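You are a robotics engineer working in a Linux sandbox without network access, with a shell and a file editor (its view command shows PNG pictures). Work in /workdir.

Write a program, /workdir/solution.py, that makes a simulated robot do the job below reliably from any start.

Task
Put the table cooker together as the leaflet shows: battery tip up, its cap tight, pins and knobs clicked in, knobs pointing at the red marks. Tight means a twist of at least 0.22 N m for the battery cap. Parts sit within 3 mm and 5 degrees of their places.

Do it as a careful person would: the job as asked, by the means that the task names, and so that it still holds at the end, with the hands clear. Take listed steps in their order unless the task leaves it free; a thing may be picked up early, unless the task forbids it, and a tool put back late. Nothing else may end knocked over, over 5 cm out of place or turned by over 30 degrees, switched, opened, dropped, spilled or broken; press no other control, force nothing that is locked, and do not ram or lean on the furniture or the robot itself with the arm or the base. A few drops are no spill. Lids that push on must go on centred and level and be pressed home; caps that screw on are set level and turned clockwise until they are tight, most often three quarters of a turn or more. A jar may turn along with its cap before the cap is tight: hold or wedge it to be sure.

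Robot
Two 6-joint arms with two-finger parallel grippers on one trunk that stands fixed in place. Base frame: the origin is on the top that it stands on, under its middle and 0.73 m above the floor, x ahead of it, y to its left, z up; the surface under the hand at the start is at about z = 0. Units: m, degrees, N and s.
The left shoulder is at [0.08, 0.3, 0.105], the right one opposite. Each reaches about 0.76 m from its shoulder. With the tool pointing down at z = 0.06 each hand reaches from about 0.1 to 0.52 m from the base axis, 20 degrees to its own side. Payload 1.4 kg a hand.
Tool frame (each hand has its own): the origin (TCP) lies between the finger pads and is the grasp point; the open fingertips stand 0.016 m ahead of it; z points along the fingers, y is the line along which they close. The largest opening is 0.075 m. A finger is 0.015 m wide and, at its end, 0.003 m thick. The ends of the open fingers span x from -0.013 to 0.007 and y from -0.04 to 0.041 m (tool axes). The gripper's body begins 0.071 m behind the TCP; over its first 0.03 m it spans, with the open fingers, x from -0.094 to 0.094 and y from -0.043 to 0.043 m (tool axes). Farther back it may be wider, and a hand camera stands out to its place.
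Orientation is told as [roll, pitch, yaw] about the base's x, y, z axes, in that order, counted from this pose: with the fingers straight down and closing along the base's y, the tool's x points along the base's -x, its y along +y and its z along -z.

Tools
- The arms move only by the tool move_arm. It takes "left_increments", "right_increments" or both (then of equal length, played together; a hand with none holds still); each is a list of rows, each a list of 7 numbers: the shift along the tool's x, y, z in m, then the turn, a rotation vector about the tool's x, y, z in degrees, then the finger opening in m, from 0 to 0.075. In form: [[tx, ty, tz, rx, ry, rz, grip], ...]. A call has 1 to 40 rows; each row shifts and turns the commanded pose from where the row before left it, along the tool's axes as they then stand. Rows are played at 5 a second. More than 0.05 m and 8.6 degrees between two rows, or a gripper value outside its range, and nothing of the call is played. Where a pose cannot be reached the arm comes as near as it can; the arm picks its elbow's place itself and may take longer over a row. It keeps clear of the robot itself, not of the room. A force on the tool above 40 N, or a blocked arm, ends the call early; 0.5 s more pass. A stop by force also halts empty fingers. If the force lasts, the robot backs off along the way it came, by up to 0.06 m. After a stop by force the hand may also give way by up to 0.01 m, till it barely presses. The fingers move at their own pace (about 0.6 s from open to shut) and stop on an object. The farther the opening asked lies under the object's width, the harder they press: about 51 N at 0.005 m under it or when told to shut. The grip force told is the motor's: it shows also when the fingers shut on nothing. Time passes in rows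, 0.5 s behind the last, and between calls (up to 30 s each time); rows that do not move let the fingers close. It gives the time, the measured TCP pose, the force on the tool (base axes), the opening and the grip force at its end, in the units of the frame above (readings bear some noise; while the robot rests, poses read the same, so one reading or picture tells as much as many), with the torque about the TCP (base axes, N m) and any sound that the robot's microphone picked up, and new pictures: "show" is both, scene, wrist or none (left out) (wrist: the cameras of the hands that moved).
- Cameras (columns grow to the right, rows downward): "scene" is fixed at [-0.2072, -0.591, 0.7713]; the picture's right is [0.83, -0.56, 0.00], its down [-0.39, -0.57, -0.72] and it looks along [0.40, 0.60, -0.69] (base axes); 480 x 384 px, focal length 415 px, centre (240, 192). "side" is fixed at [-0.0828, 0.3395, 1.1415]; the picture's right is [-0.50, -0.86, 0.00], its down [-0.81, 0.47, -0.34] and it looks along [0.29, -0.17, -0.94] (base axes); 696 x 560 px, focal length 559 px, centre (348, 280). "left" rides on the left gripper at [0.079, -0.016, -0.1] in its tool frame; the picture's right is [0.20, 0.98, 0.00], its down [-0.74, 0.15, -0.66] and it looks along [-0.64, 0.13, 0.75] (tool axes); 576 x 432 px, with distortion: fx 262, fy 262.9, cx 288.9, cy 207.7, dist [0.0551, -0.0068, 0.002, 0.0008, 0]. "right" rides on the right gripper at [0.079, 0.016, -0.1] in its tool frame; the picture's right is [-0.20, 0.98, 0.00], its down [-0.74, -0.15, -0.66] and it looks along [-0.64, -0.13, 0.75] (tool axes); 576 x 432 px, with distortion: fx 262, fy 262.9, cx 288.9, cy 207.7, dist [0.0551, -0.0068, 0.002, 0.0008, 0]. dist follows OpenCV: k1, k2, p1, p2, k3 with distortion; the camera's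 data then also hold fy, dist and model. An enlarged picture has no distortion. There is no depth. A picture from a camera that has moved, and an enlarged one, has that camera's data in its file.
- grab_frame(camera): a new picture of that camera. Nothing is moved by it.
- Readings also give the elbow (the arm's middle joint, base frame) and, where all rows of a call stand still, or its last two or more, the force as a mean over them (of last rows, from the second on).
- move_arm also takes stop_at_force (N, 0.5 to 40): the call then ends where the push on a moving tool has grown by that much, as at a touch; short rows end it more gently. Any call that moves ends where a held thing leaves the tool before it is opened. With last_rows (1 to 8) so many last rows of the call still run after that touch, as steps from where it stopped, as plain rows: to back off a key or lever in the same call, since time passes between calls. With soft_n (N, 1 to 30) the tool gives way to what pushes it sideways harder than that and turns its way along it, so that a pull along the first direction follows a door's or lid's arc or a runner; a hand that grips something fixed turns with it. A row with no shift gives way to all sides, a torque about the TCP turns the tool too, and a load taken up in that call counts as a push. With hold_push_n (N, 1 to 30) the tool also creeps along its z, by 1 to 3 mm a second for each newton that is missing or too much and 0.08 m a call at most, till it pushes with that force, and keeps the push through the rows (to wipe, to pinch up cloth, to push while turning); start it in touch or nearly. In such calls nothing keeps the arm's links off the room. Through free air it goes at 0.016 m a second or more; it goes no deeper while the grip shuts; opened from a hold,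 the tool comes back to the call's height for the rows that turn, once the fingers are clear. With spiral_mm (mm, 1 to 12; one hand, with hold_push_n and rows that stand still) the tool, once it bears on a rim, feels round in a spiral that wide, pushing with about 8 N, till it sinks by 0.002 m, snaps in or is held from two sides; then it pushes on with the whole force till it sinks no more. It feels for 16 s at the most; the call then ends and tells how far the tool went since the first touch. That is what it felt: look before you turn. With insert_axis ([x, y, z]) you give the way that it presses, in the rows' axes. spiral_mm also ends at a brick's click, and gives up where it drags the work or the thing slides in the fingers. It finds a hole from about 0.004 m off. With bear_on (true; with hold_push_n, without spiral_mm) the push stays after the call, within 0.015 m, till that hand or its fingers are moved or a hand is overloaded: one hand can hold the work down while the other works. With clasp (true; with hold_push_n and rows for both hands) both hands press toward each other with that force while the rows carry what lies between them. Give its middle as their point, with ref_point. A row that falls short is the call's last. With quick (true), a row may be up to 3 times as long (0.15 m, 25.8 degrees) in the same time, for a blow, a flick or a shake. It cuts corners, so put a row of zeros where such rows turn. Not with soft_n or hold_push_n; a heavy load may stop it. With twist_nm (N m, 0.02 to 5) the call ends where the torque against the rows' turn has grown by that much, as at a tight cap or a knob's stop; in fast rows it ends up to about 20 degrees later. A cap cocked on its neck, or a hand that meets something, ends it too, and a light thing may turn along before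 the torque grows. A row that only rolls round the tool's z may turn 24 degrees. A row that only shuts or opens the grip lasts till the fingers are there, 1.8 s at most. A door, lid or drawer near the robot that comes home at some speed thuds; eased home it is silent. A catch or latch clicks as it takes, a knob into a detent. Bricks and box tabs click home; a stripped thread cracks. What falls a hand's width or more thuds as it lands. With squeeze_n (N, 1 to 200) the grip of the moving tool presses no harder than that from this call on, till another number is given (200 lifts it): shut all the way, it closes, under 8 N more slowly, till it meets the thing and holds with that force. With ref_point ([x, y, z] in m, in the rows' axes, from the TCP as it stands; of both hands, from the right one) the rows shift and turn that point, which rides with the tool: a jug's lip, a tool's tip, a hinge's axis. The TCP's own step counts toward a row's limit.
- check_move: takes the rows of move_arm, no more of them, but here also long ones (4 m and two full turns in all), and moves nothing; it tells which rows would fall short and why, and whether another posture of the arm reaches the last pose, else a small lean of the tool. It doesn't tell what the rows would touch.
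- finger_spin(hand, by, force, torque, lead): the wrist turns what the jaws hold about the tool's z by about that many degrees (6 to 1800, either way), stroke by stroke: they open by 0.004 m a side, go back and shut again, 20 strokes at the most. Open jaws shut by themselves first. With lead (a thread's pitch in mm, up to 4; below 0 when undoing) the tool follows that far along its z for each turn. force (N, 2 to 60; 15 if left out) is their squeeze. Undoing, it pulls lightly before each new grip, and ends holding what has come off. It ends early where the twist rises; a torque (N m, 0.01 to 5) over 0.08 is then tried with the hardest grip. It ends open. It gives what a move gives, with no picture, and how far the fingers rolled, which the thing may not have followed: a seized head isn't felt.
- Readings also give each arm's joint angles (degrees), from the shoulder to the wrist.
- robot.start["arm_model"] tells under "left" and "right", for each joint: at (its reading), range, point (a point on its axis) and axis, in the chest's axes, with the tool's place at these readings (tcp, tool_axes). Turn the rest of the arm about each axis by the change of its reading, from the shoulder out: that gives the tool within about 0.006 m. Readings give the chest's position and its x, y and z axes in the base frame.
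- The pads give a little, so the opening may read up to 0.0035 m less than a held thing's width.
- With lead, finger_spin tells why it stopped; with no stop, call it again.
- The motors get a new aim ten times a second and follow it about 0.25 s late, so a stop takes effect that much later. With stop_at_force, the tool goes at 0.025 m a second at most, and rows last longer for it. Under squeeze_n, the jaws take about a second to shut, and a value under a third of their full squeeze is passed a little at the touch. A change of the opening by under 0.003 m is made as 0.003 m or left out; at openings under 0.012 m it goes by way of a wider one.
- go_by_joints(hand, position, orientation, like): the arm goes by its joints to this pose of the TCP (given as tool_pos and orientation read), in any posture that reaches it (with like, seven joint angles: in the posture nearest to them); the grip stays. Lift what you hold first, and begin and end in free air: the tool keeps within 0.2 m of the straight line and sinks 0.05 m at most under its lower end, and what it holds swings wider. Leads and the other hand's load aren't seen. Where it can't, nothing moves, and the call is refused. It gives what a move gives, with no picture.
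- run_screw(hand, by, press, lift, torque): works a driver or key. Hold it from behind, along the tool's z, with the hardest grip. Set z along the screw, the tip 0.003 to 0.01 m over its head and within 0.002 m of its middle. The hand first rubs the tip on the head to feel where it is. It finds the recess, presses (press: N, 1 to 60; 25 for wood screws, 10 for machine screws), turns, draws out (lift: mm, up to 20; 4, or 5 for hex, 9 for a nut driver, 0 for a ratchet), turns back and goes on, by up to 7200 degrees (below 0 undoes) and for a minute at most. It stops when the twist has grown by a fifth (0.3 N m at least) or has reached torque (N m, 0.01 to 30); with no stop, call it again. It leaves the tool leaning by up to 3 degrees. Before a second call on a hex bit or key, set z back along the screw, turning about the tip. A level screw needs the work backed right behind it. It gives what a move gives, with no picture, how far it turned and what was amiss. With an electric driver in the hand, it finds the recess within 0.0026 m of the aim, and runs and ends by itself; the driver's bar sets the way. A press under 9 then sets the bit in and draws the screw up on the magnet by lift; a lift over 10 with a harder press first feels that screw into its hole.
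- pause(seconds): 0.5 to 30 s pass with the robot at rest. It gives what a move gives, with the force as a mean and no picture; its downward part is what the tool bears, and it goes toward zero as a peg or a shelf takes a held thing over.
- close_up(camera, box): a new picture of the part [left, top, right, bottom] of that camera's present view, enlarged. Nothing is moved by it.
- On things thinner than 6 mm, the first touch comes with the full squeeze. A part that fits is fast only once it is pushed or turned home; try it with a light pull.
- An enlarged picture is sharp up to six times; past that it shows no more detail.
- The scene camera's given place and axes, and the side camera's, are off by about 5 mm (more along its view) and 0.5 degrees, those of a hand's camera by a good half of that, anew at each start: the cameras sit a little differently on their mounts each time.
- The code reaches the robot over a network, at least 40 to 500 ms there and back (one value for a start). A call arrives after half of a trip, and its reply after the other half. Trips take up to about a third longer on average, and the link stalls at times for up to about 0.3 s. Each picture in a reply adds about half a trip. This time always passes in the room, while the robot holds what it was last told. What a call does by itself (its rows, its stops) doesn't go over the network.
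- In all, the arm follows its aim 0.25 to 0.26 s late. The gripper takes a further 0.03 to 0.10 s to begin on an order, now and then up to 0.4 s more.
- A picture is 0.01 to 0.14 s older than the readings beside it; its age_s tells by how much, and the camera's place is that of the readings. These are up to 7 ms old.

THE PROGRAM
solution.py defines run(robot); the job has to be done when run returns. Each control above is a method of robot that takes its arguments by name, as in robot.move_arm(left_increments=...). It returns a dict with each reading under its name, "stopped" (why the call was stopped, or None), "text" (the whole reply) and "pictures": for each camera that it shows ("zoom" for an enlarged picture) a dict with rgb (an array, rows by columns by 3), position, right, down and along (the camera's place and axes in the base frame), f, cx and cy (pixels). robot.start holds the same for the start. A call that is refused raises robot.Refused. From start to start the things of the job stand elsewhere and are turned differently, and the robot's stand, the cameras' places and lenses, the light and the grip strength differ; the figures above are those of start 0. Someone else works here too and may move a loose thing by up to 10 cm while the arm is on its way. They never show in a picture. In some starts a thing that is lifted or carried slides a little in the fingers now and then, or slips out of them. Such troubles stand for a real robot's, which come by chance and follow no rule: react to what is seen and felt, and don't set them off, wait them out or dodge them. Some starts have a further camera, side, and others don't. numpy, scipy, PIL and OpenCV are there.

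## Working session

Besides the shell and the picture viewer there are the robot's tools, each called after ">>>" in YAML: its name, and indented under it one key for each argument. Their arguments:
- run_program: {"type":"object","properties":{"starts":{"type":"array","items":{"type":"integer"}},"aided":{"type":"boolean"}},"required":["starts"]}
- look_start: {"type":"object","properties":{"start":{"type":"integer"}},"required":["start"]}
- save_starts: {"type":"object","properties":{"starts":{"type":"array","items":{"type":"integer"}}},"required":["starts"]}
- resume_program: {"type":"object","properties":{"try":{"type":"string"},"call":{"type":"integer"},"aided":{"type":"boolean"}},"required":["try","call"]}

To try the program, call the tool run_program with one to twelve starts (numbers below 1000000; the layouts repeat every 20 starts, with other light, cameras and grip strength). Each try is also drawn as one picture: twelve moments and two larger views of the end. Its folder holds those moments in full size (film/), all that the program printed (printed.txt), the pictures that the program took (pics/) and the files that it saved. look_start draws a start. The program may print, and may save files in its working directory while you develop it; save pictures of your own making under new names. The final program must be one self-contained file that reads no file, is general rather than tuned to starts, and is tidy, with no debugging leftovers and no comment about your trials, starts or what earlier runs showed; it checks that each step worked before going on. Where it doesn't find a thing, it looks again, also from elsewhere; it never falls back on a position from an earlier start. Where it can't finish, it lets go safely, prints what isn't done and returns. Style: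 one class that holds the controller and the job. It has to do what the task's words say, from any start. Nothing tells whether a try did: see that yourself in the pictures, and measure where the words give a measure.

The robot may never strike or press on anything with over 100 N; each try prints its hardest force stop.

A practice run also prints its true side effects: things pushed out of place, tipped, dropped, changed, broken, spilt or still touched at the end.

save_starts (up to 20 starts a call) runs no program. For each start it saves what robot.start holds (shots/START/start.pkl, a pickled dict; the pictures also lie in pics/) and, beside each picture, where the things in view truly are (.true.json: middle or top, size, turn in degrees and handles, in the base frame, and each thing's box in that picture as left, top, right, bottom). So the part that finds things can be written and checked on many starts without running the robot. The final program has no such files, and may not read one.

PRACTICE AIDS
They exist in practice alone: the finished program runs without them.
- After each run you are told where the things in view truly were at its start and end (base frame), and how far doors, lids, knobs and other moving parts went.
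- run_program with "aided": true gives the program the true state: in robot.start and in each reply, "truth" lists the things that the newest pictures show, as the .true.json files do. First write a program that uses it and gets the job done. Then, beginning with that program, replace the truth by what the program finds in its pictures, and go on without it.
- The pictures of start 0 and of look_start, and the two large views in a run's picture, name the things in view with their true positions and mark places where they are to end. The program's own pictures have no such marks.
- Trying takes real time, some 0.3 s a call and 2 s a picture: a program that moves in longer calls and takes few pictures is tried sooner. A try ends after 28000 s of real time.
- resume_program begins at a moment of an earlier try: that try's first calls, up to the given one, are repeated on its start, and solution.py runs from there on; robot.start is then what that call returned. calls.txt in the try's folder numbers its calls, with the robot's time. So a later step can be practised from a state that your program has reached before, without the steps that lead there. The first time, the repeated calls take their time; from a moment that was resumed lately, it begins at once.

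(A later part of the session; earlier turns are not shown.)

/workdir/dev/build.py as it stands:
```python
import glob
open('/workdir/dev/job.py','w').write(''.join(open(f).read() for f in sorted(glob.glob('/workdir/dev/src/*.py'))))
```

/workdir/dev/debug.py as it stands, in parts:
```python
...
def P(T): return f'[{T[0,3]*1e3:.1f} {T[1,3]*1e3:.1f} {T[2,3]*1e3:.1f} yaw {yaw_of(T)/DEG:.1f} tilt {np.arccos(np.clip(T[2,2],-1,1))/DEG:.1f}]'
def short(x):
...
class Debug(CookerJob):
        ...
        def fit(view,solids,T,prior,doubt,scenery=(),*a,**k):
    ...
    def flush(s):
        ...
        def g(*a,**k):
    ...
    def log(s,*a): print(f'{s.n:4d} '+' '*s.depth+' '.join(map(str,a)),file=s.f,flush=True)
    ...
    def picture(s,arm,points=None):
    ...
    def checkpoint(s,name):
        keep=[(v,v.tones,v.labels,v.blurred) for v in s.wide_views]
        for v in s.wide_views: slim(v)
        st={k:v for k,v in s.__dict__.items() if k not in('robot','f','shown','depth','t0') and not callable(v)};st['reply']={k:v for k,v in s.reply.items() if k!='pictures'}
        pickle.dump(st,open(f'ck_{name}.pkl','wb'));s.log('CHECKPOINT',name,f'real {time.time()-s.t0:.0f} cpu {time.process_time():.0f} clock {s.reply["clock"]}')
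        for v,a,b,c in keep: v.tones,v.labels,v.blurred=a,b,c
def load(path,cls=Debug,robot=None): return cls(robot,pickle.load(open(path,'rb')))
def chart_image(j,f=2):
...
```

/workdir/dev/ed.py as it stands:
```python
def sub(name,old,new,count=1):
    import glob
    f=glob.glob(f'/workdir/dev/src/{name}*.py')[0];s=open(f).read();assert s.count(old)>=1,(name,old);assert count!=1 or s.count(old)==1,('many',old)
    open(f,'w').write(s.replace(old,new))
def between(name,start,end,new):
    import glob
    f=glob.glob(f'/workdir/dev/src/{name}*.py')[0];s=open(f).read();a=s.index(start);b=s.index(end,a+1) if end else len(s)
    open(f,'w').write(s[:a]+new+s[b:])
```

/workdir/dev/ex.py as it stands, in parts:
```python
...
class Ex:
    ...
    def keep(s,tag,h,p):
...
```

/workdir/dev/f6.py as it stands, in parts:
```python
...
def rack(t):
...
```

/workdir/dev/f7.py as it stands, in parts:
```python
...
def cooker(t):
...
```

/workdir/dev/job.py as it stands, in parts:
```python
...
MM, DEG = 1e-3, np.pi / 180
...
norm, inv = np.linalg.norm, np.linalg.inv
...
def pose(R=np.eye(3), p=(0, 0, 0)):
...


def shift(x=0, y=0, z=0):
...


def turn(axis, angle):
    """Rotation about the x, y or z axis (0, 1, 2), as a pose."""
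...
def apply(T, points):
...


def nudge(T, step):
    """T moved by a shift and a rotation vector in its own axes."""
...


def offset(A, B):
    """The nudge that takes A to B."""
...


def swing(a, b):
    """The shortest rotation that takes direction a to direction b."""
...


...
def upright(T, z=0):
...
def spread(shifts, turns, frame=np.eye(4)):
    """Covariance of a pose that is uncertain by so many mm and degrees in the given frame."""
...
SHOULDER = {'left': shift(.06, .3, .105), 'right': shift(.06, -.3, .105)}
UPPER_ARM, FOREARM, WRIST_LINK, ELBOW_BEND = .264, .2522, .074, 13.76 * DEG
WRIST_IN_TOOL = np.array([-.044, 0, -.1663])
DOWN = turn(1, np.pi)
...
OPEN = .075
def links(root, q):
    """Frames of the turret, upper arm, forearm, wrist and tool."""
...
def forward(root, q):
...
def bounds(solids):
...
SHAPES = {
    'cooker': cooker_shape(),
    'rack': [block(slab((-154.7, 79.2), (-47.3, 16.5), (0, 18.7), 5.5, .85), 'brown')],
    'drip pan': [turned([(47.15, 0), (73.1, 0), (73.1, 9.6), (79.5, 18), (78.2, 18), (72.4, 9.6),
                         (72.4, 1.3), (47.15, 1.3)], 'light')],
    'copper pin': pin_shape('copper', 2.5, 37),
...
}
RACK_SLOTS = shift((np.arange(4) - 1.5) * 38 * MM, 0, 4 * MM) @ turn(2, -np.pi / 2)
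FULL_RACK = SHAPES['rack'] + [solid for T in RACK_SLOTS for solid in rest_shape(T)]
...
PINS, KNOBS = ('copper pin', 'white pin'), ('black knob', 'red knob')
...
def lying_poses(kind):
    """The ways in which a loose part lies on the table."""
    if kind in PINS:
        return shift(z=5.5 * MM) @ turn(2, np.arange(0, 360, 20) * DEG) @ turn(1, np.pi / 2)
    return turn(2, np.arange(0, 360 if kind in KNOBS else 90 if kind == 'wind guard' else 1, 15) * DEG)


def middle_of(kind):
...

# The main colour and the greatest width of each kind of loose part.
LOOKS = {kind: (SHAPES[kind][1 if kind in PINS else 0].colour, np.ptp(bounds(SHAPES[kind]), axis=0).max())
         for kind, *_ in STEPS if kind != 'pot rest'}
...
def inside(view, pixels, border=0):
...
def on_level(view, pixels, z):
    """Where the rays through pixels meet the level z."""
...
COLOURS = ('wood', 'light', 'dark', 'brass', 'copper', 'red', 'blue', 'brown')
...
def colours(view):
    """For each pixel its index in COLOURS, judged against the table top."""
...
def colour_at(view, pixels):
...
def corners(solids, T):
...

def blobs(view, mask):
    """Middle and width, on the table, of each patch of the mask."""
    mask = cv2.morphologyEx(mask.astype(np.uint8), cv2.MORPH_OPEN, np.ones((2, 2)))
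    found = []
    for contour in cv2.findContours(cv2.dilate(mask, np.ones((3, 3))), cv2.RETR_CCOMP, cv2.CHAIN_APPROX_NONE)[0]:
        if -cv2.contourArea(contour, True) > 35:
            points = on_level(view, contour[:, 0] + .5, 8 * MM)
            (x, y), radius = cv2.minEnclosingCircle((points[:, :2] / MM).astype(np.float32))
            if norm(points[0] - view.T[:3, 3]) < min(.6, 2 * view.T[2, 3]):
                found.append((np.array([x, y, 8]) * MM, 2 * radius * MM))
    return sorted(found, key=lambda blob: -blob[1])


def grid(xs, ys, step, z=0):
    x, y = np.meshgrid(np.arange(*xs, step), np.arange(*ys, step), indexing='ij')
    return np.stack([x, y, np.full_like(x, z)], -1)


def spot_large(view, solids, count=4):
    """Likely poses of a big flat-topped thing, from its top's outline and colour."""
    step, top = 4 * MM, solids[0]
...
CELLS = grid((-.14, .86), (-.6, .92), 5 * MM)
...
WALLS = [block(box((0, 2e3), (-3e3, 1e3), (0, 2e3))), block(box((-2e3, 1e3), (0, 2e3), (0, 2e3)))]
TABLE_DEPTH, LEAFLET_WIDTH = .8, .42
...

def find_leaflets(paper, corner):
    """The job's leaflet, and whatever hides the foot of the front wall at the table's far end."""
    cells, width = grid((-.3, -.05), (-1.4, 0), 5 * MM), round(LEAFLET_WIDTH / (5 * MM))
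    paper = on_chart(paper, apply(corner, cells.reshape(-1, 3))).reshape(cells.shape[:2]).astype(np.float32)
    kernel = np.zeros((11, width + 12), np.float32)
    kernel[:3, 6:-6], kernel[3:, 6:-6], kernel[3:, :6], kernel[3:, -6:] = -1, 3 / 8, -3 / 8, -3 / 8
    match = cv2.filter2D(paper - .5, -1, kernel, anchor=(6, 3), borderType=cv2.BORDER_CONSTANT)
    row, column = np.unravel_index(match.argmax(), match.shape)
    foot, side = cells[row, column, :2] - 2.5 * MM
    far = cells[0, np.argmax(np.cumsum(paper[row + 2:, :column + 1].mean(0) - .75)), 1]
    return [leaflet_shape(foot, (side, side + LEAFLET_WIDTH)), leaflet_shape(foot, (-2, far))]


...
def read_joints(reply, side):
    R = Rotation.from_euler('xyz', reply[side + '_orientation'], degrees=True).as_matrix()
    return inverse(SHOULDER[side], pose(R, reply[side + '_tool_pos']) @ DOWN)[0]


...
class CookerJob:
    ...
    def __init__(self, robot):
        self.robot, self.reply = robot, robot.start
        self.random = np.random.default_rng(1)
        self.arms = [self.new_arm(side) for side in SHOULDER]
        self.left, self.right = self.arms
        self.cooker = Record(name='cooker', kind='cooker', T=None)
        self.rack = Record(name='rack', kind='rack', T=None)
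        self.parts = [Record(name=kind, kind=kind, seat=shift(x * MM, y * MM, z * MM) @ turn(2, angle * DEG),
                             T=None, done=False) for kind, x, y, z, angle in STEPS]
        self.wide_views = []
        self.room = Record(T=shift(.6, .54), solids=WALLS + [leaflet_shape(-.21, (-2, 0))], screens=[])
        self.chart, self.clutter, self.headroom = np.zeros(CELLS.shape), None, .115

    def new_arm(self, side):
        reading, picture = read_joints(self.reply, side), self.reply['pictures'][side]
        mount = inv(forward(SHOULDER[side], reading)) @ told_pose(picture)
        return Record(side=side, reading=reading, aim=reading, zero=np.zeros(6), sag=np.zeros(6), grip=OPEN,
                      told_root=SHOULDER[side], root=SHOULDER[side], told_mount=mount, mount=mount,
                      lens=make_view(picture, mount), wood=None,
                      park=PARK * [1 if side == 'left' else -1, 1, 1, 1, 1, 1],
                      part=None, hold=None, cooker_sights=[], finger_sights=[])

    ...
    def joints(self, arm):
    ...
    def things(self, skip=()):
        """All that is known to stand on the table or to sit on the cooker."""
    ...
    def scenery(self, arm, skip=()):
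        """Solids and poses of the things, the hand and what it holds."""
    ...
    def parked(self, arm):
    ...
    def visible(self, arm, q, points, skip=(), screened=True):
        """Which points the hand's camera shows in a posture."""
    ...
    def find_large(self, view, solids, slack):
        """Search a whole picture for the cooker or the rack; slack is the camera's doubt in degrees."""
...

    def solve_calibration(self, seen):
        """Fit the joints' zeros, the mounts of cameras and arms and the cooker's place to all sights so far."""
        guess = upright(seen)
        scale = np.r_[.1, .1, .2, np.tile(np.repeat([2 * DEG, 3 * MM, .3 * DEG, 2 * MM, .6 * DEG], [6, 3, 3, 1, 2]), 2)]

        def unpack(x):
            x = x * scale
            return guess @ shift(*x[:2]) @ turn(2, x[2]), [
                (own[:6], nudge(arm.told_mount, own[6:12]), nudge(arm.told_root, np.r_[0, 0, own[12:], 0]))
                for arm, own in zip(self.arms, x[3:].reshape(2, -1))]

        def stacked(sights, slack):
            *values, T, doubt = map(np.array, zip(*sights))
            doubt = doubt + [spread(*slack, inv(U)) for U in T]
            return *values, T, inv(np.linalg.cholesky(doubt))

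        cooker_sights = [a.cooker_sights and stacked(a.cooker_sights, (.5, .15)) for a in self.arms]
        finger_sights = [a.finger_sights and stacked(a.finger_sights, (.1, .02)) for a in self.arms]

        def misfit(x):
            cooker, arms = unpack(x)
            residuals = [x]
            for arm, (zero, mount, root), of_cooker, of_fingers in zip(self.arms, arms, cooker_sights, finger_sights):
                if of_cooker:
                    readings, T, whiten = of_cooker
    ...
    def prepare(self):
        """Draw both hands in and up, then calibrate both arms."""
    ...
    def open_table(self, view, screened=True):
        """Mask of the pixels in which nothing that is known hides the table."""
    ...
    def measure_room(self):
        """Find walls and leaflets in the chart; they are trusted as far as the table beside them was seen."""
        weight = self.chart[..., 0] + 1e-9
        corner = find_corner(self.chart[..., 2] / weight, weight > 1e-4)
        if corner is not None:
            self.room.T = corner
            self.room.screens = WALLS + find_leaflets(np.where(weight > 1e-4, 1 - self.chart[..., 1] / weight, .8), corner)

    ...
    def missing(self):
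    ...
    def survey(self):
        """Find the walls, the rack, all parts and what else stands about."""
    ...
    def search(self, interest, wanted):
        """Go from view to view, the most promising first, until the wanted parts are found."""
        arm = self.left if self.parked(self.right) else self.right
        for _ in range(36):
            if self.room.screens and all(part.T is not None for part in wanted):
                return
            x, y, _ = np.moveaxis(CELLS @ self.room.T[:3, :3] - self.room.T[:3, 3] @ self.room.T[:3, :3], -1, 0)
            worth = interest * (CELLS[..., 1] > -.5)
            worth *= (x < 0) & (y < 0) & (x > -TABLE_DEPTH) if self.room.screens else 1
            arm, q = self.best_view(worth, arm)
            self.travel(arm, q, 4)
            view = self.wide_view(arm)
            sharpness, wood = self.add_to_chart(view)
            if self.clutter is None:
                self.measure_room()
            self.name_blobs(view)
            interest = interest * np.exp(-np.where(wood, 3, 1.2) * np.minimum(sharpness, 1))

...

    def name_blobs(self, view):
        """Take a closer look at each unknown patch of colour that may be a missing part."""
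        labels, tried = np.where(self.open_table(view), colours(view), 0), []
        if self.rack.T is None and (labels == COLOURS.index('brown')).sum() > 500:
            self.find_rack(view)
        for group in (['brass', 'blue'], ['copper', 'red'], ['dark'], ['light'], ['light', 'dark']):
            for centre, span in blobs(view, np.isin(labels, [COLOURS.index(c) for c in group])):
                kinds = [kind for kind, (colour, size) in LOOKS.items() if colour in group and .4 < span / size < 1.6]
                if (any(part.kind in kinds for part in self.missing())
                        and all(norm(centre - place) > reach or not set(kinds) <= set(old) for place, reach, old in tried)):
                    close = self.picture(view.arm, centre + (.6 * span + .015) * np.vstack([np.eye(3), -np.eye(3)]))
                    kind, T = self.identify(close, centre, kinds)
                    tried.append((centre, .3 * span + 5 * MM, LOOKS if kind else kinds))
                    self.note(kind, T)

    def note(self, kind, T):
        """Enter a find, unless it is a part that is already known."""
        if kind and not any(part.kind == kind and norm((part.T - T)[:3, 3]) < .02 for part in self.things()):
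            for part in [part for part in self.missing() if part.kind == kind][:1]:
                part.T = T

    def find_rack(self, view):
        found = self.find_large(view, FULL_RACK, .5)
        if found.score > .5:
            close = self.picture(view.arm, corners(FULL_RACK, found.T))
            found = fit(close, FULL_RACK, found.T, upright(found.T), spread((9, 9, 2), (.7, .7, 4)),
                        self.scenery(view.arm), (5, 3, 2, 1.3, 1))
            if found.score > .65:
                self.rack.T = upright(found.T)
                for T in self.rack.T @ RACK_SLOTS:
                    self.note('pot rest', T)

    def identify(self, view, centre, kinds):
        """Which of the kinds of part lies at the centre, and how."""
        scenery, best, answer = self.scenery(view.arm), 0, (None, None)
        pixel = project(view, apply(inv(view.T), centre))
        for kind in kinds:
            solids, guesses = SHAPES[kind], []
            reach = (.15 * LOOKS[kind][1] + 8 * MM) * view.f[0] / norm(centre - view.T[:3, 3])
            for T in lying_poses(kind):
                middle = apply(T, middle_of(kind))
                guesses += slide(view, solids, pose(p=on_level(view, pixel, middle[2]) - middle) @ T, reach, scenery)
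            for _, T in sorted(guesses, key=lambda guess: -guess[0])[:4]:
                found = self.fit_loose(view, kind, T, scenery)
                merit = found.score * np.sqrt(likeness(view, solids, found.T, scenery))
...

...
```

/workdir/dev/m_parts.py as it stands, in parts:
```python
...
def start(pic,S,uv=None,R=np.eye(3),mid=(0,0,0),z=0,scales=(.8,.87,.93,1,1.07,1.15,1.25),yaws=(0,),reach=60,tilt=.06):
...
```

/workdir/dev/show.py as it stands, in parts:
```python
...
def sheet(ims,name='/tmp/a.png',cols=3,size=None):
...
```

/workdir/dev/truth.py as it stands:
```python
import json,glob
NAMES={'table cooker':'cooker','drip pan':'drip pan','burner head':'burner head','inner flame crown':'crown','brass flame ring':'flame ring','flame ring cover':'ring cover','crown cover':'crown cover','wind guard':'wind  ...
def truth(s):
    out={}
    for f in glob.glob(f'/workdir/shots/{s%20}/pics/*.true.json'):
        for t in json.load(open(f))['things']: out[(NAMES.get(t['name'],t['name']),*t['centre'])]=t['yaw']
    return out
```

```bash
cd /workdir/dev; sed -n 14,24p cal3.py; cat > cal5.py <<'EOF'
import sys,os;sys.path.insert(0,'/workdir/dev');os.chdir('/tmp')
from debug import *
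A=pickle.load(open('/tmp/B.pkl','rb'))
def chain(side,q,g):
    q0,q1,q2,q3,q4,q5=q.T;N=lambda k:nudge(np.eye(4),g[k])
    return SHOULDER[side]@N(0)@turn(2,q0)@shift(.02)@N(1)@turn(1,q1-np.pi/2)@shift(UPPER_ARM)@N(2)@turn(1,q2-ELBOW_BEND)@shift(FOREARM)@N(3)@turn(1,q3+ELBOW_BEND-np.pi/2)@shift(z=-WRIST_LINK)@N(4)@turn(0,-q4)@N(5)@turn(2,-q5)@DOWN@pose(p=-WRIST_IN_TOOL)@N(6)
def torque(q):
    def E(q):
        t,u,f,w,T=links(np.eye(4),q)
        return 9.8*(1.5*(u@shift(.13))[:,2,3]+1.*(f@shift(.12))[:,2,3]+.45*w[:,2,3]+.4*(w@shift(.03))[:,2,3]+.8*(T@shift(-.035,0,-.1))[:,2,3])
    return -np.stack([(E(q+1e-5*e)-E(q))/1e-5 for e in np.eye(6)],1)
names=[f'g{k}{c}' for k in range(7) for c in('x','y','z','rx','ry','rz')]+[f'c{k}' for k in range(6)]+[f'b{k}' for k in range(6)]+[f's{k}' for k in range(6)]+['f']+[f'o{k}' for k in range(6)]+['wx','wy','wr']+[f'm{k}' for k in range(6)]+[f'{t}{k}' for t in('sin','cos') for k in range(6)]+['cx','cy']
SD=np.r_[np.tile([.002]*3+[.5*DEG]*3,7),np.array([.1,.1,.2,.5,1,1])*DEG,[.3*DEG]*6,[.01]*6,.005,[2*DEG]*6,.002,.002,.5*DEG,[.001]*3,[.3*DEG]*3,[.5*DEG]*12,.3*DEG,.3*DEG];N=len(SD)
MIR=np.r_[np.tile([1,-1,1,-1,1,-1],7),np.ones(N-42)]
def E(a,x):
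    q=a.q+x[61:67];q=q+x[42:48]*a.tau+x[48:54]*np.tanh(a.tau/.05)+x[54:60]*a.q+x[76:82]*np.sin(a.q)+x[82:88]*np.cos(a.q);T=a.T.copy();T[:,2,3]*=1+x[60]
    W=np.where(a.ck[:,None,None],a.W@shift(*x[67:69])@turn(2,x[69]),a.W)
    e=offset(T,inv(chain(a.side,q,x[:42].reshape(7,6))@nudge(a.M,a.m*[1,1,1,0,0,0]+x[70:76]))@W);e[a.rnd,5]=0
    return (a.wh@e[...,None]).ravel()
L=[]
for a in A:
    q,T,D,W,k,n=zip(*a.O);a.q,a.T,D,a.W=map(np.array,(q,T,D,W));a.ck=np.array(k)=='cooker';a.rnd=~a.ck;a.tau=torque(a.q)
    a.wh=inv(np.linalg.cholesky(D+[spread(.5,.1,inv(U))+spread(.4,.1)+(0 if c else spread(0,(3,3,0))+spread((0,0,6),0,inv(U)@swing(Z,U[:3,3]/norm(U[:3,3])))) for U,c in zip(a.T,a.ck)]))
    x=np.zeros(N);x[61:67]=a.zero;e=E(a,x);J=np.array([(E(a,x+1e-4*SD*np.eye(N)[k])-e)/1e-4 for k in range(N)]).T;L.append((e-J@(x/SD),J))
BASE=list(range(61,76))
def ev(own,shared):
    r=[];H0=np.eye(len(shared));g0=np.zeros(len(shared));ld=0;c=0;keep=[]
    for a,(e,J) in zip(A,L):
        B=J[:,BASE+own];C=np.array([J[:,k]*(MIR[k] if m and a.side=='right' else 1) for k,m in shared]).reshape(-1,len(e)).T
        H=B.T@B+np.eye(B.shape[1]);Pm=np.eye(len(e))-B@np.linalg.solve(H,B.T);ld+=np.linalg.slogdet(H)[1];H0=H0+C.T@Pm@C;g0=g0+C.T@Pm@e;c+=e@Pm@e;keep.append((e,C,Pm,B,H))
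    x=-np.linalg.solve(H0,g0) if shared else np.zeros(0)
    r=[Pm@(e+C@x) for e,C,Pm,B,H in keep];xo=[-np.linalg.solve(H,B.T@(e+C@x))*SD[BASE+own] for e,C,Pm,B,H in keep]
    return .5*(c+g0@x+ld+np.linalg.slogdet(H0)[1]),np.array([np.sqrt((v*v).mean()) for v in r]),x,xo
own,sh=[],[];print(ev(own,sh)[:2]);R=[k for k in range(88) if k not in BASE]
for it in range(10):
    C=[(ev(own+[k],sh)[0],'own',k,0) for k in R if k not in own]+[(ev(own,sh+[(k,m)])[0],'shared',k,m) for k in R for m in((0,1) if MIR[k]<0 else (0,)) if (k,m) not in sh]
    C.sort();print([(round(c[0]),c[1],names[c[2]],c[3]) for c in C[:4]]);c=C[0]
    own.append(c[2]) if c[1]=='own' else sh.append(c[2:])
    e,r,x,xo=ev(own,sh)
print('rms',r,[(names[k],m,round(v*SD[k]*(1e3 if SD[k]==.002 else 1/DEG),2)) for (k,m),v in zip(sh,x)])
print([names[k] for k in BASE+own])
for v in xo: print(v*np.where(SD[BASE+own]<.0021,1e3,1/DEG))
EOF
python cal5.py
```

```text
                f=job.fit0(v,S,T,np.eye(4),spread(3,.3,a.told_mount),widths=(4,3,2,1.5,1,1),spacing=4);F.append([f.score,*offset(a.told_mount,inv(f.T)@a.told_mount)])
        F=np.array(F);m=np.median(F[:,1:],0)
        A.append(Record(side=a.side,q=np.array([c[0] for c in a.cooker_sights]),T=np.array([c[1] for c in a.cooker_sights]),M=a.told_mount,m=m,W=W,zero=a.zero))
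def torque(h,q):
    import kin
    L=kin.links(h,q);com=[(L[1]@[.13,0,0,1],1.0),(L[2]@[.12,0,0,1],1.),(L[3]@[0,0,-.04,1],.45),(L[4]@[0,0,-.02,1],.4),(L[5]@[-.04,0,-.09,1],.8)]
    ax=[L[0][:,:3,2],L[1][:,:3,1],L[2][:,:3,1],L[3][:,:3,1],-L[4][:,:3,0],L[5][:,:3,2]];pt=[l[:,:3,3] for l in L[:5]]+[L[4][:,:3,3]]
    return np.array([sum((np.cross(c[:,:3]-pt[j],[0,0,-9.8*m])*ax[j]).sum(1) for k,(c,m) in enumerate(com) if k+1>=j) for j in range(6)]).T
for a in A: a.tau=torque(a.side,a.q)

pickle.dump(A,open('/tmp/A.pkl','wb'))
(np.float64(1644.3652928226652), array([1.75, 2.76, 1.81, 1.41, 1.07, 2.04, 1.43, 1.45]))
[(1115, 'own', 'g0x', 0), (1440, 'own', 'g0rx', 0), (1461, 'own', 'g0ry', 0), (1466, 'shared', 'g0ry', 0)]
[(958, 'own', 'g0rx', 0), (980, 'shared', 'g0ry', 0), (980, 'own', 'g0ry', 0), (986, 'shared', 'g0rx', 1)]
[(882, 'own', 'g0ry', 0), (883, 'shared', 'g0ry', 0), (902, 'own', 'g0y', 0), (925, 'shared', 'f', 0)]
[(833, 'own', 'g0y', 0), (852, 'shared', 'f', 0), (858, 'shared', 'g6z', 0), (858, 'shared', 'g5z', 0)]
[(805, 'shared', 'c3', 0), (809, 'shared', 'f', 0), (810, 'shared', 'b3', 0), (814, 'own', 'c3', 0)]
[(788, 'shared', 'f', 0), (789, 'shared', 'sin4', 0), (791, 'shared', 'c4', 0), (792, 'shared', 's4', 0)]
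[(778, 'shared', 's1', 0), (779, 'shared', 'c1', 0), (779, 'shared', 'b1', 0), (779, 'shared', 'sin1', 0)]
[(768, 'shared', 'b4', 0), (768, 'shared', 'g0x', 0), (768, 'shared', 'sin4', 0), (770, 'shared', 'c4', 0)]
[(756, 'shared', 'g0x', 0), (761, 'shared', 'sin5', 0), (762, 'own', 'b5', 0), (763, 'shared', 's5', 0)]
[(750, 'shared', 'sin5', 0), (751, 'shared', 's5', 0), (751, 'own', 'b5', 0), (752, 'shared', 'b3', 0)]
rms [1.02 0.91 0.95 1.   0.95 0.83 0.81 0.83] [('c3', 0, np.float64(0.37)), ('f', 0, np.float64(-0.35)), ('s1', 0, np.float64(0.33)), ('b4', 0, np.float64(0.15)), ('g0x', 0, np.float64(3.55)), ('sin5', 0, np.float64(-0.11))]
['o0', 'o1', 'o2', 'o3', 'o4', 'o5', 'wx', 'wy', 'wr', 'm0', 'm1', 'm2', 'm3', 'm4', 'm5', 'g0x', 'g0rx', 'g0ry', 'g0y']
[-0.81  0.2   0.66  1.32 -2.6   1.15 -1.55  0.46  0.31 -0.34  0.75  0.8   0.2  -0.1   0.02  2.31  0.01 -0.61 -2.49]
[-0.89 -0.25  1.03  4.57 -0.63  3.01  0.92  2.78 -0.11  0.18 -0.23  1.4  -0.09 -0.31 -0.22 13.93 -0.55 -0.33 -0.5 ]
[ 0.65 -0.03  0.69  0.34  2.79 -1.65 -0.42 -0.58 -0.19 -0.64  1.41  0.53  0.04  0.06  0.13 -1.33  0.52 -0.55  5.09]
[-0.26  0.15  0.67 -0.4  -1.63 -0.99 -1.65  0.94 -0.   -0.61  0.78 -0.85 -0.05 -0.16 -0.02 -2.42 -0.39 -0.65  0.33]
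[-0.01 -0.23  0.36  0.03 -0.09  0.29 -0.33 -0.7   0.36  0.61  1.33  1.29 -0.06 -0.23 -0.37 -2.95  0.16 -0.16 -1.71]
[-0.16 -0.18  0.69  2.78  0.    2.2   0.06 -1.05  0.24 -0.44 -0.14  0.92  0.06 -0.18  0.04  8.36 -0.58 -0.58 -2.24]
[-0.38  0.32  0.26 -0.81 -1.79  1.7   1.48 -0.4  -0.21 -0.98  0.64 -0.89  0.22 -0.32  0.03 -4.87  0.05 -0.83 -2.46]
[ 0.18  0.48  0.25 -1.86  0.66  1.36  0.13 -0.12 -0.1   0.05  1.35 -1.52 -0.2  -0.03  0.   -9.46 -0.13 -0.74  1.08]
```

```bash
cd /workdir/dev; python - <<'EOF'
s=open('cal5.py').read().split("own,sh=[],[]")[0].replace("SD=np.r_","SD=np.r_").replace(";N=len(SD)",";N=len(SD);SD[:3]=.01")
exec(s)
own=[0,1,2,3,4];e,r,x,xo=ev(own,[]);print(e,r)
for a,v in zip(A,xo):
    x=np.zeros(N);x[BASE+own]=v;st=pickle.load(open(f'/workdir/shots/{a.s}/start.pkl','rb'));q=read_joints(st,a.side)
    T=chain(a.side,(q+x[61:67])[None],x[:42].reshape(7,6))[0]
    print(a.s,a.side,x[:3]*1e3,x[3:5]/DEG,x[61:67]/DEG,'home err',(T-forward(SHOULDER[a.side],q))[:3,3]*1e3,st[a.side+'_tool_pos'])
EOF
```

```text
772.3962589654476 [1.07 0.89 0.93 1.09 0.98 0.87 0.98 0.88]
0 left [ 5.7  -3.51 -3.85] [ 0.13 -0.44] [-0.73  0.07 -0.26  2.19 -2.56  1.12] home err [-2.28  0.67  1.17] [0.3973, 0.2927, 0.1039]
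0 right [20.06 -2.61 -1.47] [-0.69 -0.27] [-0.52 -0.31  0.68  5.23 -0.61  3.11] home err [-4.23 -1.23  4.69] [0.398, -0.294, 0.1242]
3 left [ 1.17  5.35 -5.31] [ 0.71 -0.48] [ 0.58 -0.11 -0.58  1.53  2.84 -1.68] home err [-2.91 -0.9   1.73] [0.3981, 0.2937, 0.1124]
3 right [ 1.08 -0.11 -5.32] [-0.48 -0.61] [-0.23  0.43 -0.99  1.04 -1.65 -0.94] home err [0.44 2.74 0.26] [0.3984, -0.2934, 0.1215]
5 left [-0.64 -2.47 -0.22] [0.24 0.02] [ 0.08 -0.3   0.27  0.16 -0.04  0.34] home err [-2.44 -1.63  0.51] [0.3968, 0.2939, 0.1125]
5 right [12.34 -3.1  -4.18] [-0.73 -0.55] [-0.16 -0.06 -0.38  3.82 -0.06  2.26] home err [-2.27 -1.97  4.17] [0.3985, -0.293, 0.1211]
19 left [-2.63 -3.18 -3.87] [ 0.2  -0.73] [-0.4   0.36 -0.9   0.17 -1.69  1.73] home err [0.24 0.61 1.8 ] [0.3973, 0.2937, 0.1128]
19 right [-7.39  0.99 -0.74] [-0.31 -0.65] [ 0.15  0.69 -0.39 -1.3   0.68  1.28] home err [-0.41  1.04 -0.43] [0.3979, -0.2942, 0.1215]
```

```bash
cd /workdir/dev; cat > /tmp/e.py <<'EOF'
import sys;sys.path.insert(0,'/workdir/dev')
from ed import *
between('7',"    def solve_calibration","        def stacked",'''    def solve_calibration(self, seen):
        """Fit the joints' zeros, the mounts of cameras and arms and the cooker's place to all sights so far."""
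        guess = upright(seen)
        scale = np.r_[.1, .1, .2, np.tile(np.repeat([2 * DEG, 3 * MM, .3 * DEG, 2.5 * MM, .6 * DEG], [6, 3, 3, 3, 2]), 2)]

        def geometry(arm, zero, mount, home_error, lean):
            # The readings are nearly right about where the hand stands in its home posture.
            root = nudge(arm.told_root, np.r_[0, 0, 0, lean, 0])
            drift = (forward(root, arm.home + zero) - forward(arm.told_root, arm.home))[:3, 3]
            return zero, nudge(arm.told_mount, mount), pose(p=home_error - drift) @ root

        def unpack(x):
            x = x * scale
            return guess @ shift(*x[:2]) @ turn(2, x[2]), [
                geometry(arm, *np.split(own, [6, 12, 15])) for arm, own in zip(self.arms, x[3:].reshape(2, -1))]

''')
sub('6',"return Record(side=side, reading=reading, aim=reading, zero=np.zeros(6), sag=np.zeros(6), grip=OPEN,","return Record(side=side, home=reading, reading=reading, aim=reading, zero=np.zeros(6), sag=np.zeros(6), grip=OPEN,")
EOF
python /tmp/e.py; python build.py; cd ../runs; for s in 0 5; do grep "< identify" 012_start$s/log.txt | grep -v None | awk '{printf "%s:%s ", $1,$4}'; echo; done; python - <<'EOF'
import sys,cv2,re;sys.path.insert(0,'/workdir/dev')
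from show import sheet
L=[l.split()[0] for l in open('/workdir/runs/012_start0/log.txt') if '< identify' in l and 'None' in l]
F=[f'/workdir/runs/012_start0/ov/{int(n):04d}.jpg' for n in L[::4][:45]]+[f'/workdir/runs/012_start5/ov/{n:04d}.jpg' for n in (200,201,230)]
sheet([cv2.imread(f)[:,:,::-1] for f in F],'/tmp/a.png',8,(224,168))
EOF
```

```text
47:(battery,[383.5 48:(red 51:(cap,[308.6 52:(black 59:(drip 60:(collar,[240.4 61:(collar,[442.1 96:(red 97:(wind 113:(flame 115:(copper 116:(ring 132:(burner 133:(white 148:(collar,[242.9 169:(cap,[320.9 301:(crown,[146.0 317:(crown 
49:(wind 52:(drip 53:(collar,[137.8 60:(battery,[557.2 61:(red 62:(cap,[421.0 64:(crown 95:(flame 99:(ring 109:(burner 127:(collar,[190.9 144:(crown,[27.2 169:(black 178:(copper 179:(white 
```

View /tmp/a.png

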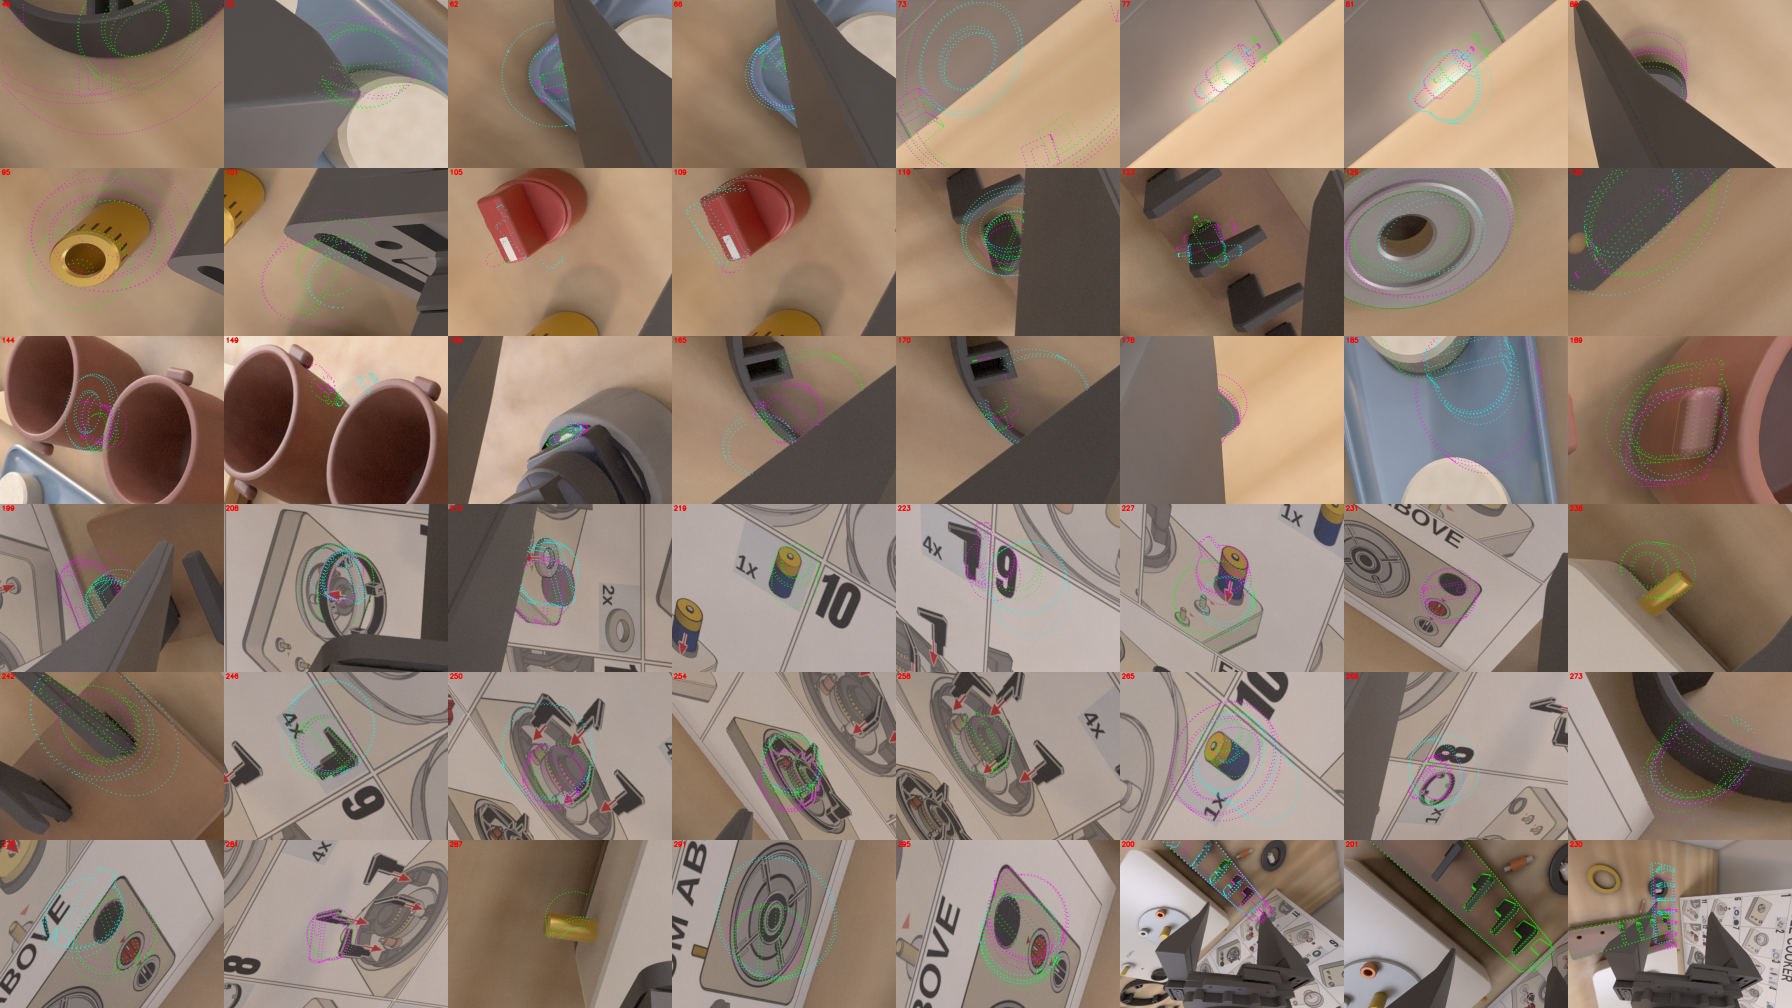

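```bash
cd /workdir/runs; python - <<'EOF'
import sys,cv2,re,numpy as np;sys.path.insert(0,'/workdir/dev')
from show import sheet
F=[f'/workdir/runs/012_start5/ov/{n:04d}.jpg' for n in (201,178,179,169,61,64,49,52,60)]
sheet([cv2.imread(f)[:,:,::-1] for f in F],'/tmp/a.png',3,(520,390))
EOF
for s in 0 5 19 7; do awk '/> identify/{delete b} /fit /{k=$3 ($4 ~ /^v/ ? "" : $4); sc=($4 ~ /^v/ ? $5 : $6); if(sc>b[k])b[k]=sc} /< identify/ && !/None/{printf "%s%s:", $4,($5 ~ /,/ ? substr($5,1,3):""); for(k in b) if(b[k]>.55) printf " %s=%s",k,b[k]; print ""}' 012_start$s/log.txt | sed 's/\[[-0-9.]*//' | tr '\n' '|'; echo; done
```

```text
(battery,: battery=0.74|(redkno: redknob=0.69|(cap,: cap=0.62|(blackkno: blackknob=0.69|(drippan: drippan=0.78|(collar,: collar=0.87|(collar,: collar=0.81|(redkno: redknob=0.64|(windgua: windguard=0.82|(flamerin: flamering=0.82|(copperpin: copperpin=0.83|(ringcov: ringcover=0.64|(burnerhea: burnerhead=0.83|(whitepin: whitepin=0.87|(collar,: collar=0.88|(cap,: cap=0.77 collar=0.66|(crown,: crown=0.83|(crowncov: crowncover=0.89|
(windgua: windguard=0.79|(drippan: drippan=0.80|(collar,: collar=0.87|(battery,: battery=0.77|(redkno: redknob=0.74|(cap,: cap=0.72|(crowncov: crowncover=0.82|(flamerin: flamering=0.81|(ringcov: ringcover=0.61|(burnerhea: burnerhead=0.84|(collar,: collar=0.71|(crown,: crown=0.88|(blackkno: blackknob=0.78|(copperpin: copperpin=0.79|(whitepin: whitepin=0.81|
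(crown,: crown=0.82|(redkno: redknob=0.59|(cap,: cap=0.66|(drippan: drippan=0.86|(collar,: collar=0.72|(collar,: collar=0.71|(blackkno: blackknob=0.75|(flamerin: flamering=0.86|(burnerhea: burnerhead=0.85|(whitepin: whitepin=0.78|(battery,: battery=0.76|(windgua: windguard=0.83|(crowncov: crowncover=0.91|(collar,: collar=0.82|(copperpin: copperpin=0.58|(ringcov: ringcover=0.74|
(redkno: redknob=0.77|(windgua: windguard=0.84|(cap,: cap=0.67|(blackkno: blackknob=0.74|(crowncov: crowncover=0.91|(drippan: drippan=0.85|(collar,: collar=0.76|(battery,: battery=0.78|(collar,: collar=0.71|(flamerin: flamering=0.77|(copperpin: copperpin=0.74|(burnerhea: burnerhead=0.78|(whitepin: whitepin=0.77|(ringcov: ringcover=0.58|(crown,: crown=0.91|
```

View /tmp/a.png

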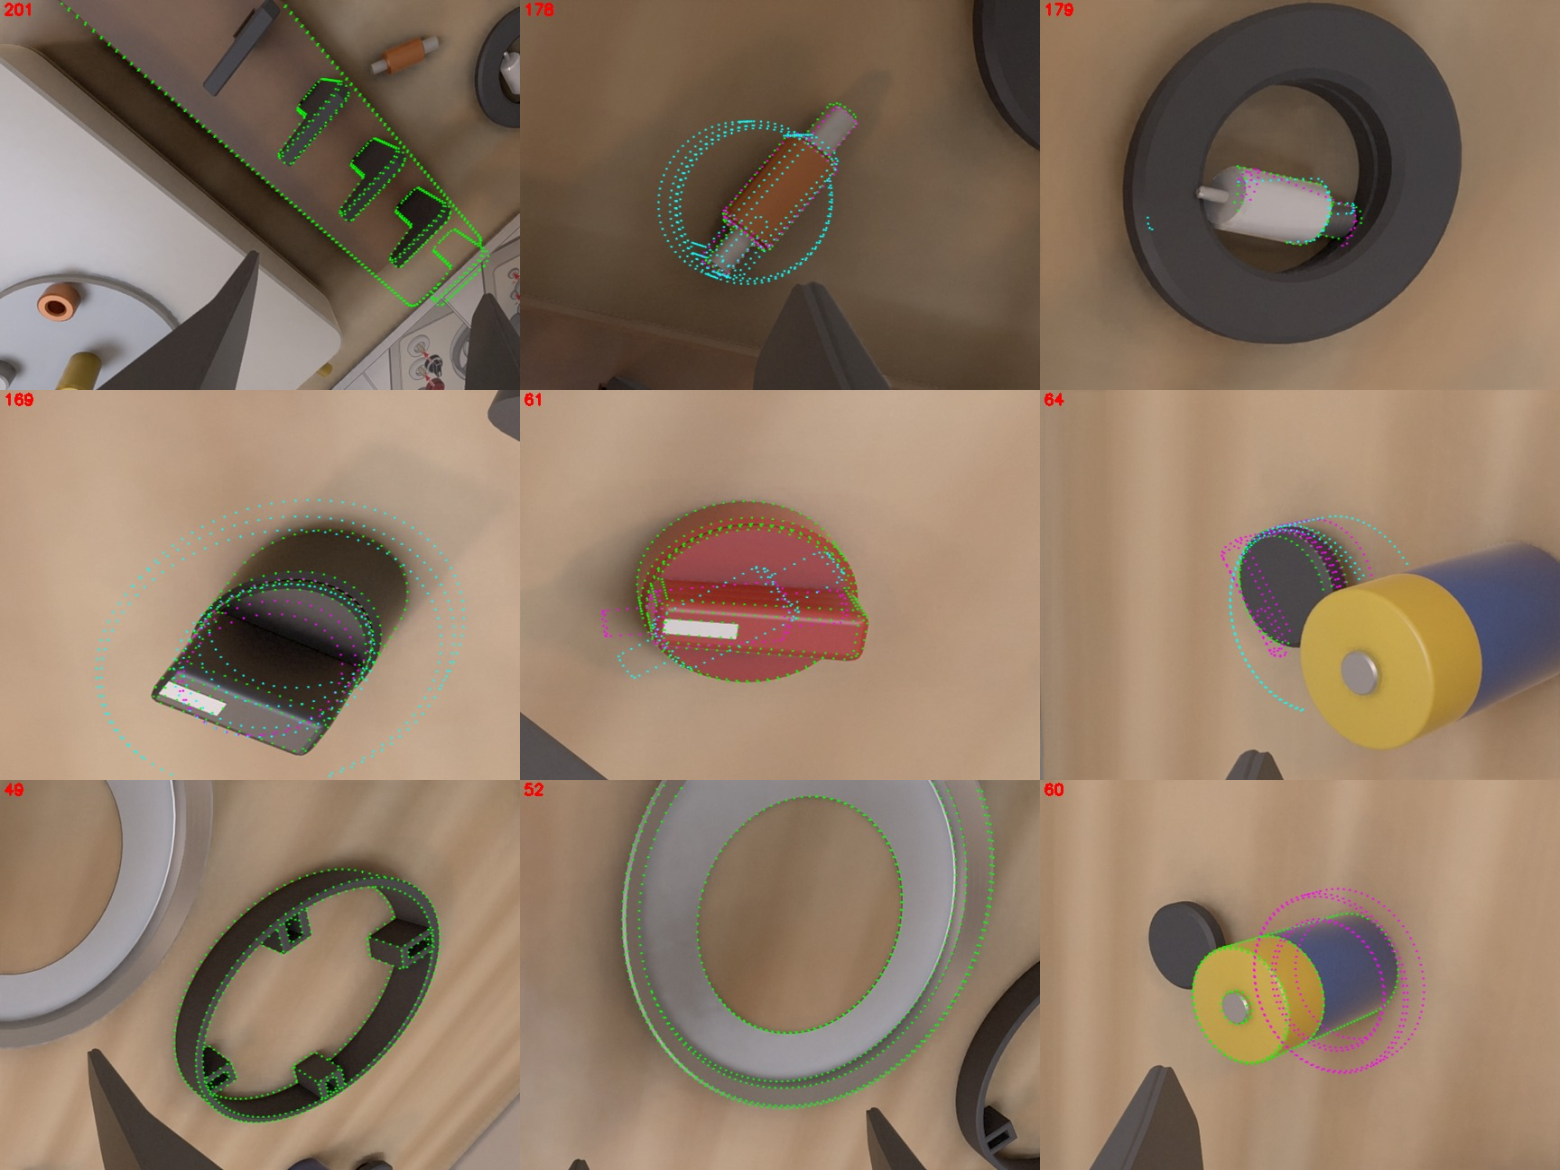

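```bash
cd /workdir/dev; cat > /tmp/e.py <<'EOF'
import sys;sys.path.insert(0,'/workdir/dev')
from ed import *
between('5',"def blobs(","def grid(xs",'''def blobs(view, mask):
    """Middle, least and greatest width of each patch of the mask that has wood around it."""
    mask = cv2.morphologyEx(mask.astype(np.uint8), cv2.MORPH_OPEN, np.ones((2, 2)))
    found = []
    for contour in cv2.findContours(cv2.dilate(mask, np.ones((3, 3))), cv2.RETR_CCOMP, cv2.CHAIN_APPROX_NONE)[0]:
        pixels = contour[:, 0] + .5
        if -cv2.contourArea(contour, True) < 35:
            continue
        outward = pixels - pixels.mean(0)
        around = pixels + 4 * outward / (norm(outward, axis=1)[:, None] + 1e-9)
        bare = ((colour_at(view, around) == 0) & inside(view, around)).mean()
        (x, y), sides, _ = cv2.minAreaRect((on_level(view, pixels, 8 * MM)[:, :2] / MM).astype(np.float32))
        centre, sides = np.array([x, y, 8]) * MM, np.sort(sides) * MM
        away = norm(centre - view.T[:3, 3])
        if bare > .2 and away < min(.6, 1.7 * view.T[2, 3]):
            found.append(Record(centre=centre, width=sides[0] - 1.5 * away / view.f[0], length=sides[1], bare=bare))
    return found


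''')
sub('3',"""# The main colour and the greatest width of each kind of loose part.
LOOKS = {kind: (SHAPES[kind][1 if kind in PINS else 0].colour, np.ptp(bounds(SHAPES[kind]), axis=0).max())""",
"""# The main colour and the width of each kind of loose part.
LOOKS = {kind: (SHAPES[kind][1 if kind in PINS else 0].colour, np.ptp(bounds(SHAPES[kind]), axis=0)[0])""")
sub('3',"""        return shift(z=5.5 * MM) @ turn(2, np.arange(0, 360, 20) * DEG) @ turn(1, np.pi / 2)
""","""        heading, slope = np.array(list(product(range(0, 360, 20), (0, 22, -22)))).T * DEG
        return (shift(z=5.5 * MM + abs(slope) * .012) @ turn(2, heading) @ turn(1, np.pi / 2 + slope)
                @ pose(p=-middle_of(kind)))
""")
between('8',"    def name_blobs","    def note(",'''    def name_blobs(self, view):
        """Take a closer look at the unknown patches of colour that may be missing parts."""
        labels, found = np.where(self.open_table(view), colours(view), 0), []
        if self.rack.T is None and (labels == COLOURS.index('brown')).sum() > 300:
            self.find_rack(view)
        for group in (['brass', 'blue'], ['copper', 'red'], ['dark'], ['light'], ['light', 'dark']):
            for blob in blobs(view, np.isin(labels, [COLOURS.index(c) for c in group])):
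                blob.kinds = {kind for kind, (colour, width) in LOOKS.items() if colour in group
                              and .7 * width < blob.width < 1.3 * width + 7 * MM and blob.length < 1.5 * width + .06}
                found.append(blob)
        for blob in sorted(found, key=lambda blob: -blob.bare):
            wanted = blob.kinds & {part.kind for part in self.missing()}
            earlier = [seen_in is view for place, kinds, seen_in in self.examined
                       if wanted <= kinds and norm(place - blob.centre) < .3 * blob.width + 8 * MM]
            if wanted and not any(earlier) and len(earlier) < 3:
                box = blob.centre + (.6 * blob.length + .015) * np.vstack([np.eye(3), -np.eye(3)])
                kind, T = self.identify(self.picture(view.arm, box), blob.centre, blob.kinds)
                self.examined.append((blob.centre, set(LOOKS) if kind else blob.kinds, view))
                self.note(kind, T)

''')
sub('8',"""        arm = self.left if self.parked(self.right) else self.right
""","""        arm, self.examined = self.left if self.parked(self.right) else self.right, []
""")
sub('6',"self.wide_views = []\n","self.wide_views, self.examined = [], []\n")
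sub('8',"worth = interest * (CELLS[..., 1] > -.5)","worth = interest / (1 + (norm(CELLS - self.cooker.T[:3, 3], axis=2) / .6) ** 8)")
sub('8',"np.where(wood, 3, 1.2)","np.where(wood, 3, .8)")
sub('8',"for kind in kinds:\n","for kind in sorted(kinds):\n")
sub('8',"reach = (.15 * LOOKS[kind][1] + 8 * MM)","reach = (.1 * LOOKS[kind][1] + .012)")
between('8',"    def find_rack","    def identify",'''    def find_rack(self, view):
        rough = self.find_large(view, FULL_RACK, .5)
        if rough.score > .3:
            starts = rough.T @ shift(np.arange(-1, 2) * RACK_PITCH)
            close = self.picture(view.arm, np.vstack([corners(FULL_RACK, T) for T in starts]))
            found = max((fit(close, FULL_RACK, T, upright(T), spread((9, 9, 2), (.7, .7, 4)), self.scenery(view.arm),
                             (7, 5, 3, 2, 1.3, 1)) for T in starts), key=lambda f: f.score)
            ends = apply(found.T, [(x, 0, .06) for x in 2.3 * RACK_PITCH * np.array([-1, 1])])
            if found.score > .62 and self.visible(view.arm, self.joints(view.arm), ends).all():
                self.rack.T = upright(found.T)
                for T in self.rack.T @ RACK_SLOTS:
                    self.note('pot rest', T)

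''')
sub('3',"RACK_SLOTS = shift((np.arange(4) - 1.5) * 38 * MM,","RACK_PITCH = 38 * MM\nRACK_SLOTS = shift((np.arange(4) - 1.5) * RACK_PITCH,")
sub('6','''def find_leaflets(paper, corner):
    """The job's leaflet, and whatever hides the foot of the front wall at the table's far end."""''','''def find_leaflets(paper, corner, cooker):
    """The leaflet behind the cooker, and whatever hides the front wall's foot at the table's far end."""''')
sub('6',"""    row, column = np.unravel_index(match.argmax(), match.shape)
""","""    behind = abs(cells[..., 1] + LEAFLET_WIDTH / 2 - (inv(corner) @ cooker)[1, 3]) < .15
    row, column = np.unravel_index((match * behind).argmax(), match.shape)
""")
sub('8',"""            self.room.T = corner
            self.room.screens = WALLS + find_leaflets(np.where(weight > 1e-4, 1 - self.chart[..., 1] / weight, .8), corner)""","""            paper = np.where(weight > 1e-4, 1 - self.chart[..., 1] / weight, .8)
            self.room.T, self.room.screens = corner, WALLS + find_leaflets(paper, corner, self.cooker.T)""")
sub('8','"""Find walls and leaflets in the chart; they are trusted as far as the table beside them was seen."""','"""Find the walls and the leaflets in the chart."""')
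EOF
python /tmp/e.py; python build.py
cat > ../solution.py <<'EOF'
import sys;sys.path.insert(0,'/workdir/dev')
from debug import *
class D(Debug):
    TRACE=('identify','find_rack','best_view','sight_cooker')
    def solve_calibration(s,seen):
        r=super().solve_calibration(seen);s.log('CAL',P(s.cooker.T),'rms',np.sqrt((r*r).mean()).round(2),'max',abs(r).max().round(1))
    def measure_room(s):
        super().measure_room();s.log('ROOM',P(s.room.T),[(x.low[:2]*1e3,round(x.high[1]*1e3)) for x in s.room.screens[2:]])
def run(robot):
    j=D(robot)
    try:
        j.prepare();j.checkpoint('cal');j.survey()
        for p in j.things(): j.log('FOUND',short(p))
        print([p.name for p in j.missing()]);j.checkpoint('survey')
    except Exception: j.log(traceback.format_exc());print(traceback.format_exc()[-600:])
    j.flush();cv2.imwrite('chart.png',chart_image(j)[:,:,::-1])
EOF
python - <<'EOF'
s=open('debug.py').read()
s=s.replace("if k not in('robot','f','shown','depth','t0')","if k not in('robot','f','shown','depth','t0','examined')")
open('debug.py','w').write(s)
EOF
cat > sv.py <<'EOF'
import sys,os,glob;sys.path.insert(0,'/workdir/dev');os.chdir('/tmp')
from debug import *
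from truth import truth
for d in sorted(glob.glob(f'/workdir/runs/{sys.argv[1]}*')):
    s=int(d.split('start')[1]);L=open(d+'/log.txt').read()
    if not os.path.exists(d+'/ck_survey.pkl'): print(s,'none');continue
    j=load(d+'/ck_survey.pkl');E=[]
    for (k,x,y,z),yaw in truth(s).items():
        c=[norm(apply(t.T,middle_of(k) if k!='cooker' else [.011,-.042,0])[:2]-[x,y]) for t in j.things() if t.kind==k];E.append((round(min(c+[9])*1e3),k))
    print(s,'n',j.n,'views',L.count('> best_view'),'zooms',L.count('> identify'),'rms',[l for l in L.split('\n') if 'CAL' in l][-1][-14:],sorted(E)[-2:],'med',np.median([e[0] for e in E]),[p.kind for p in j.missing()],[l for l in L.split('\n') if 'ROOM' in l][-1][10:].replace('array','').replace(' 0.0 yaw','').replace('tilt 0.0',''),[l for l in L.split('\n') if 'CHECKPOINT survey' in l][0][23:])
EOF
```

```text
(no output)
```

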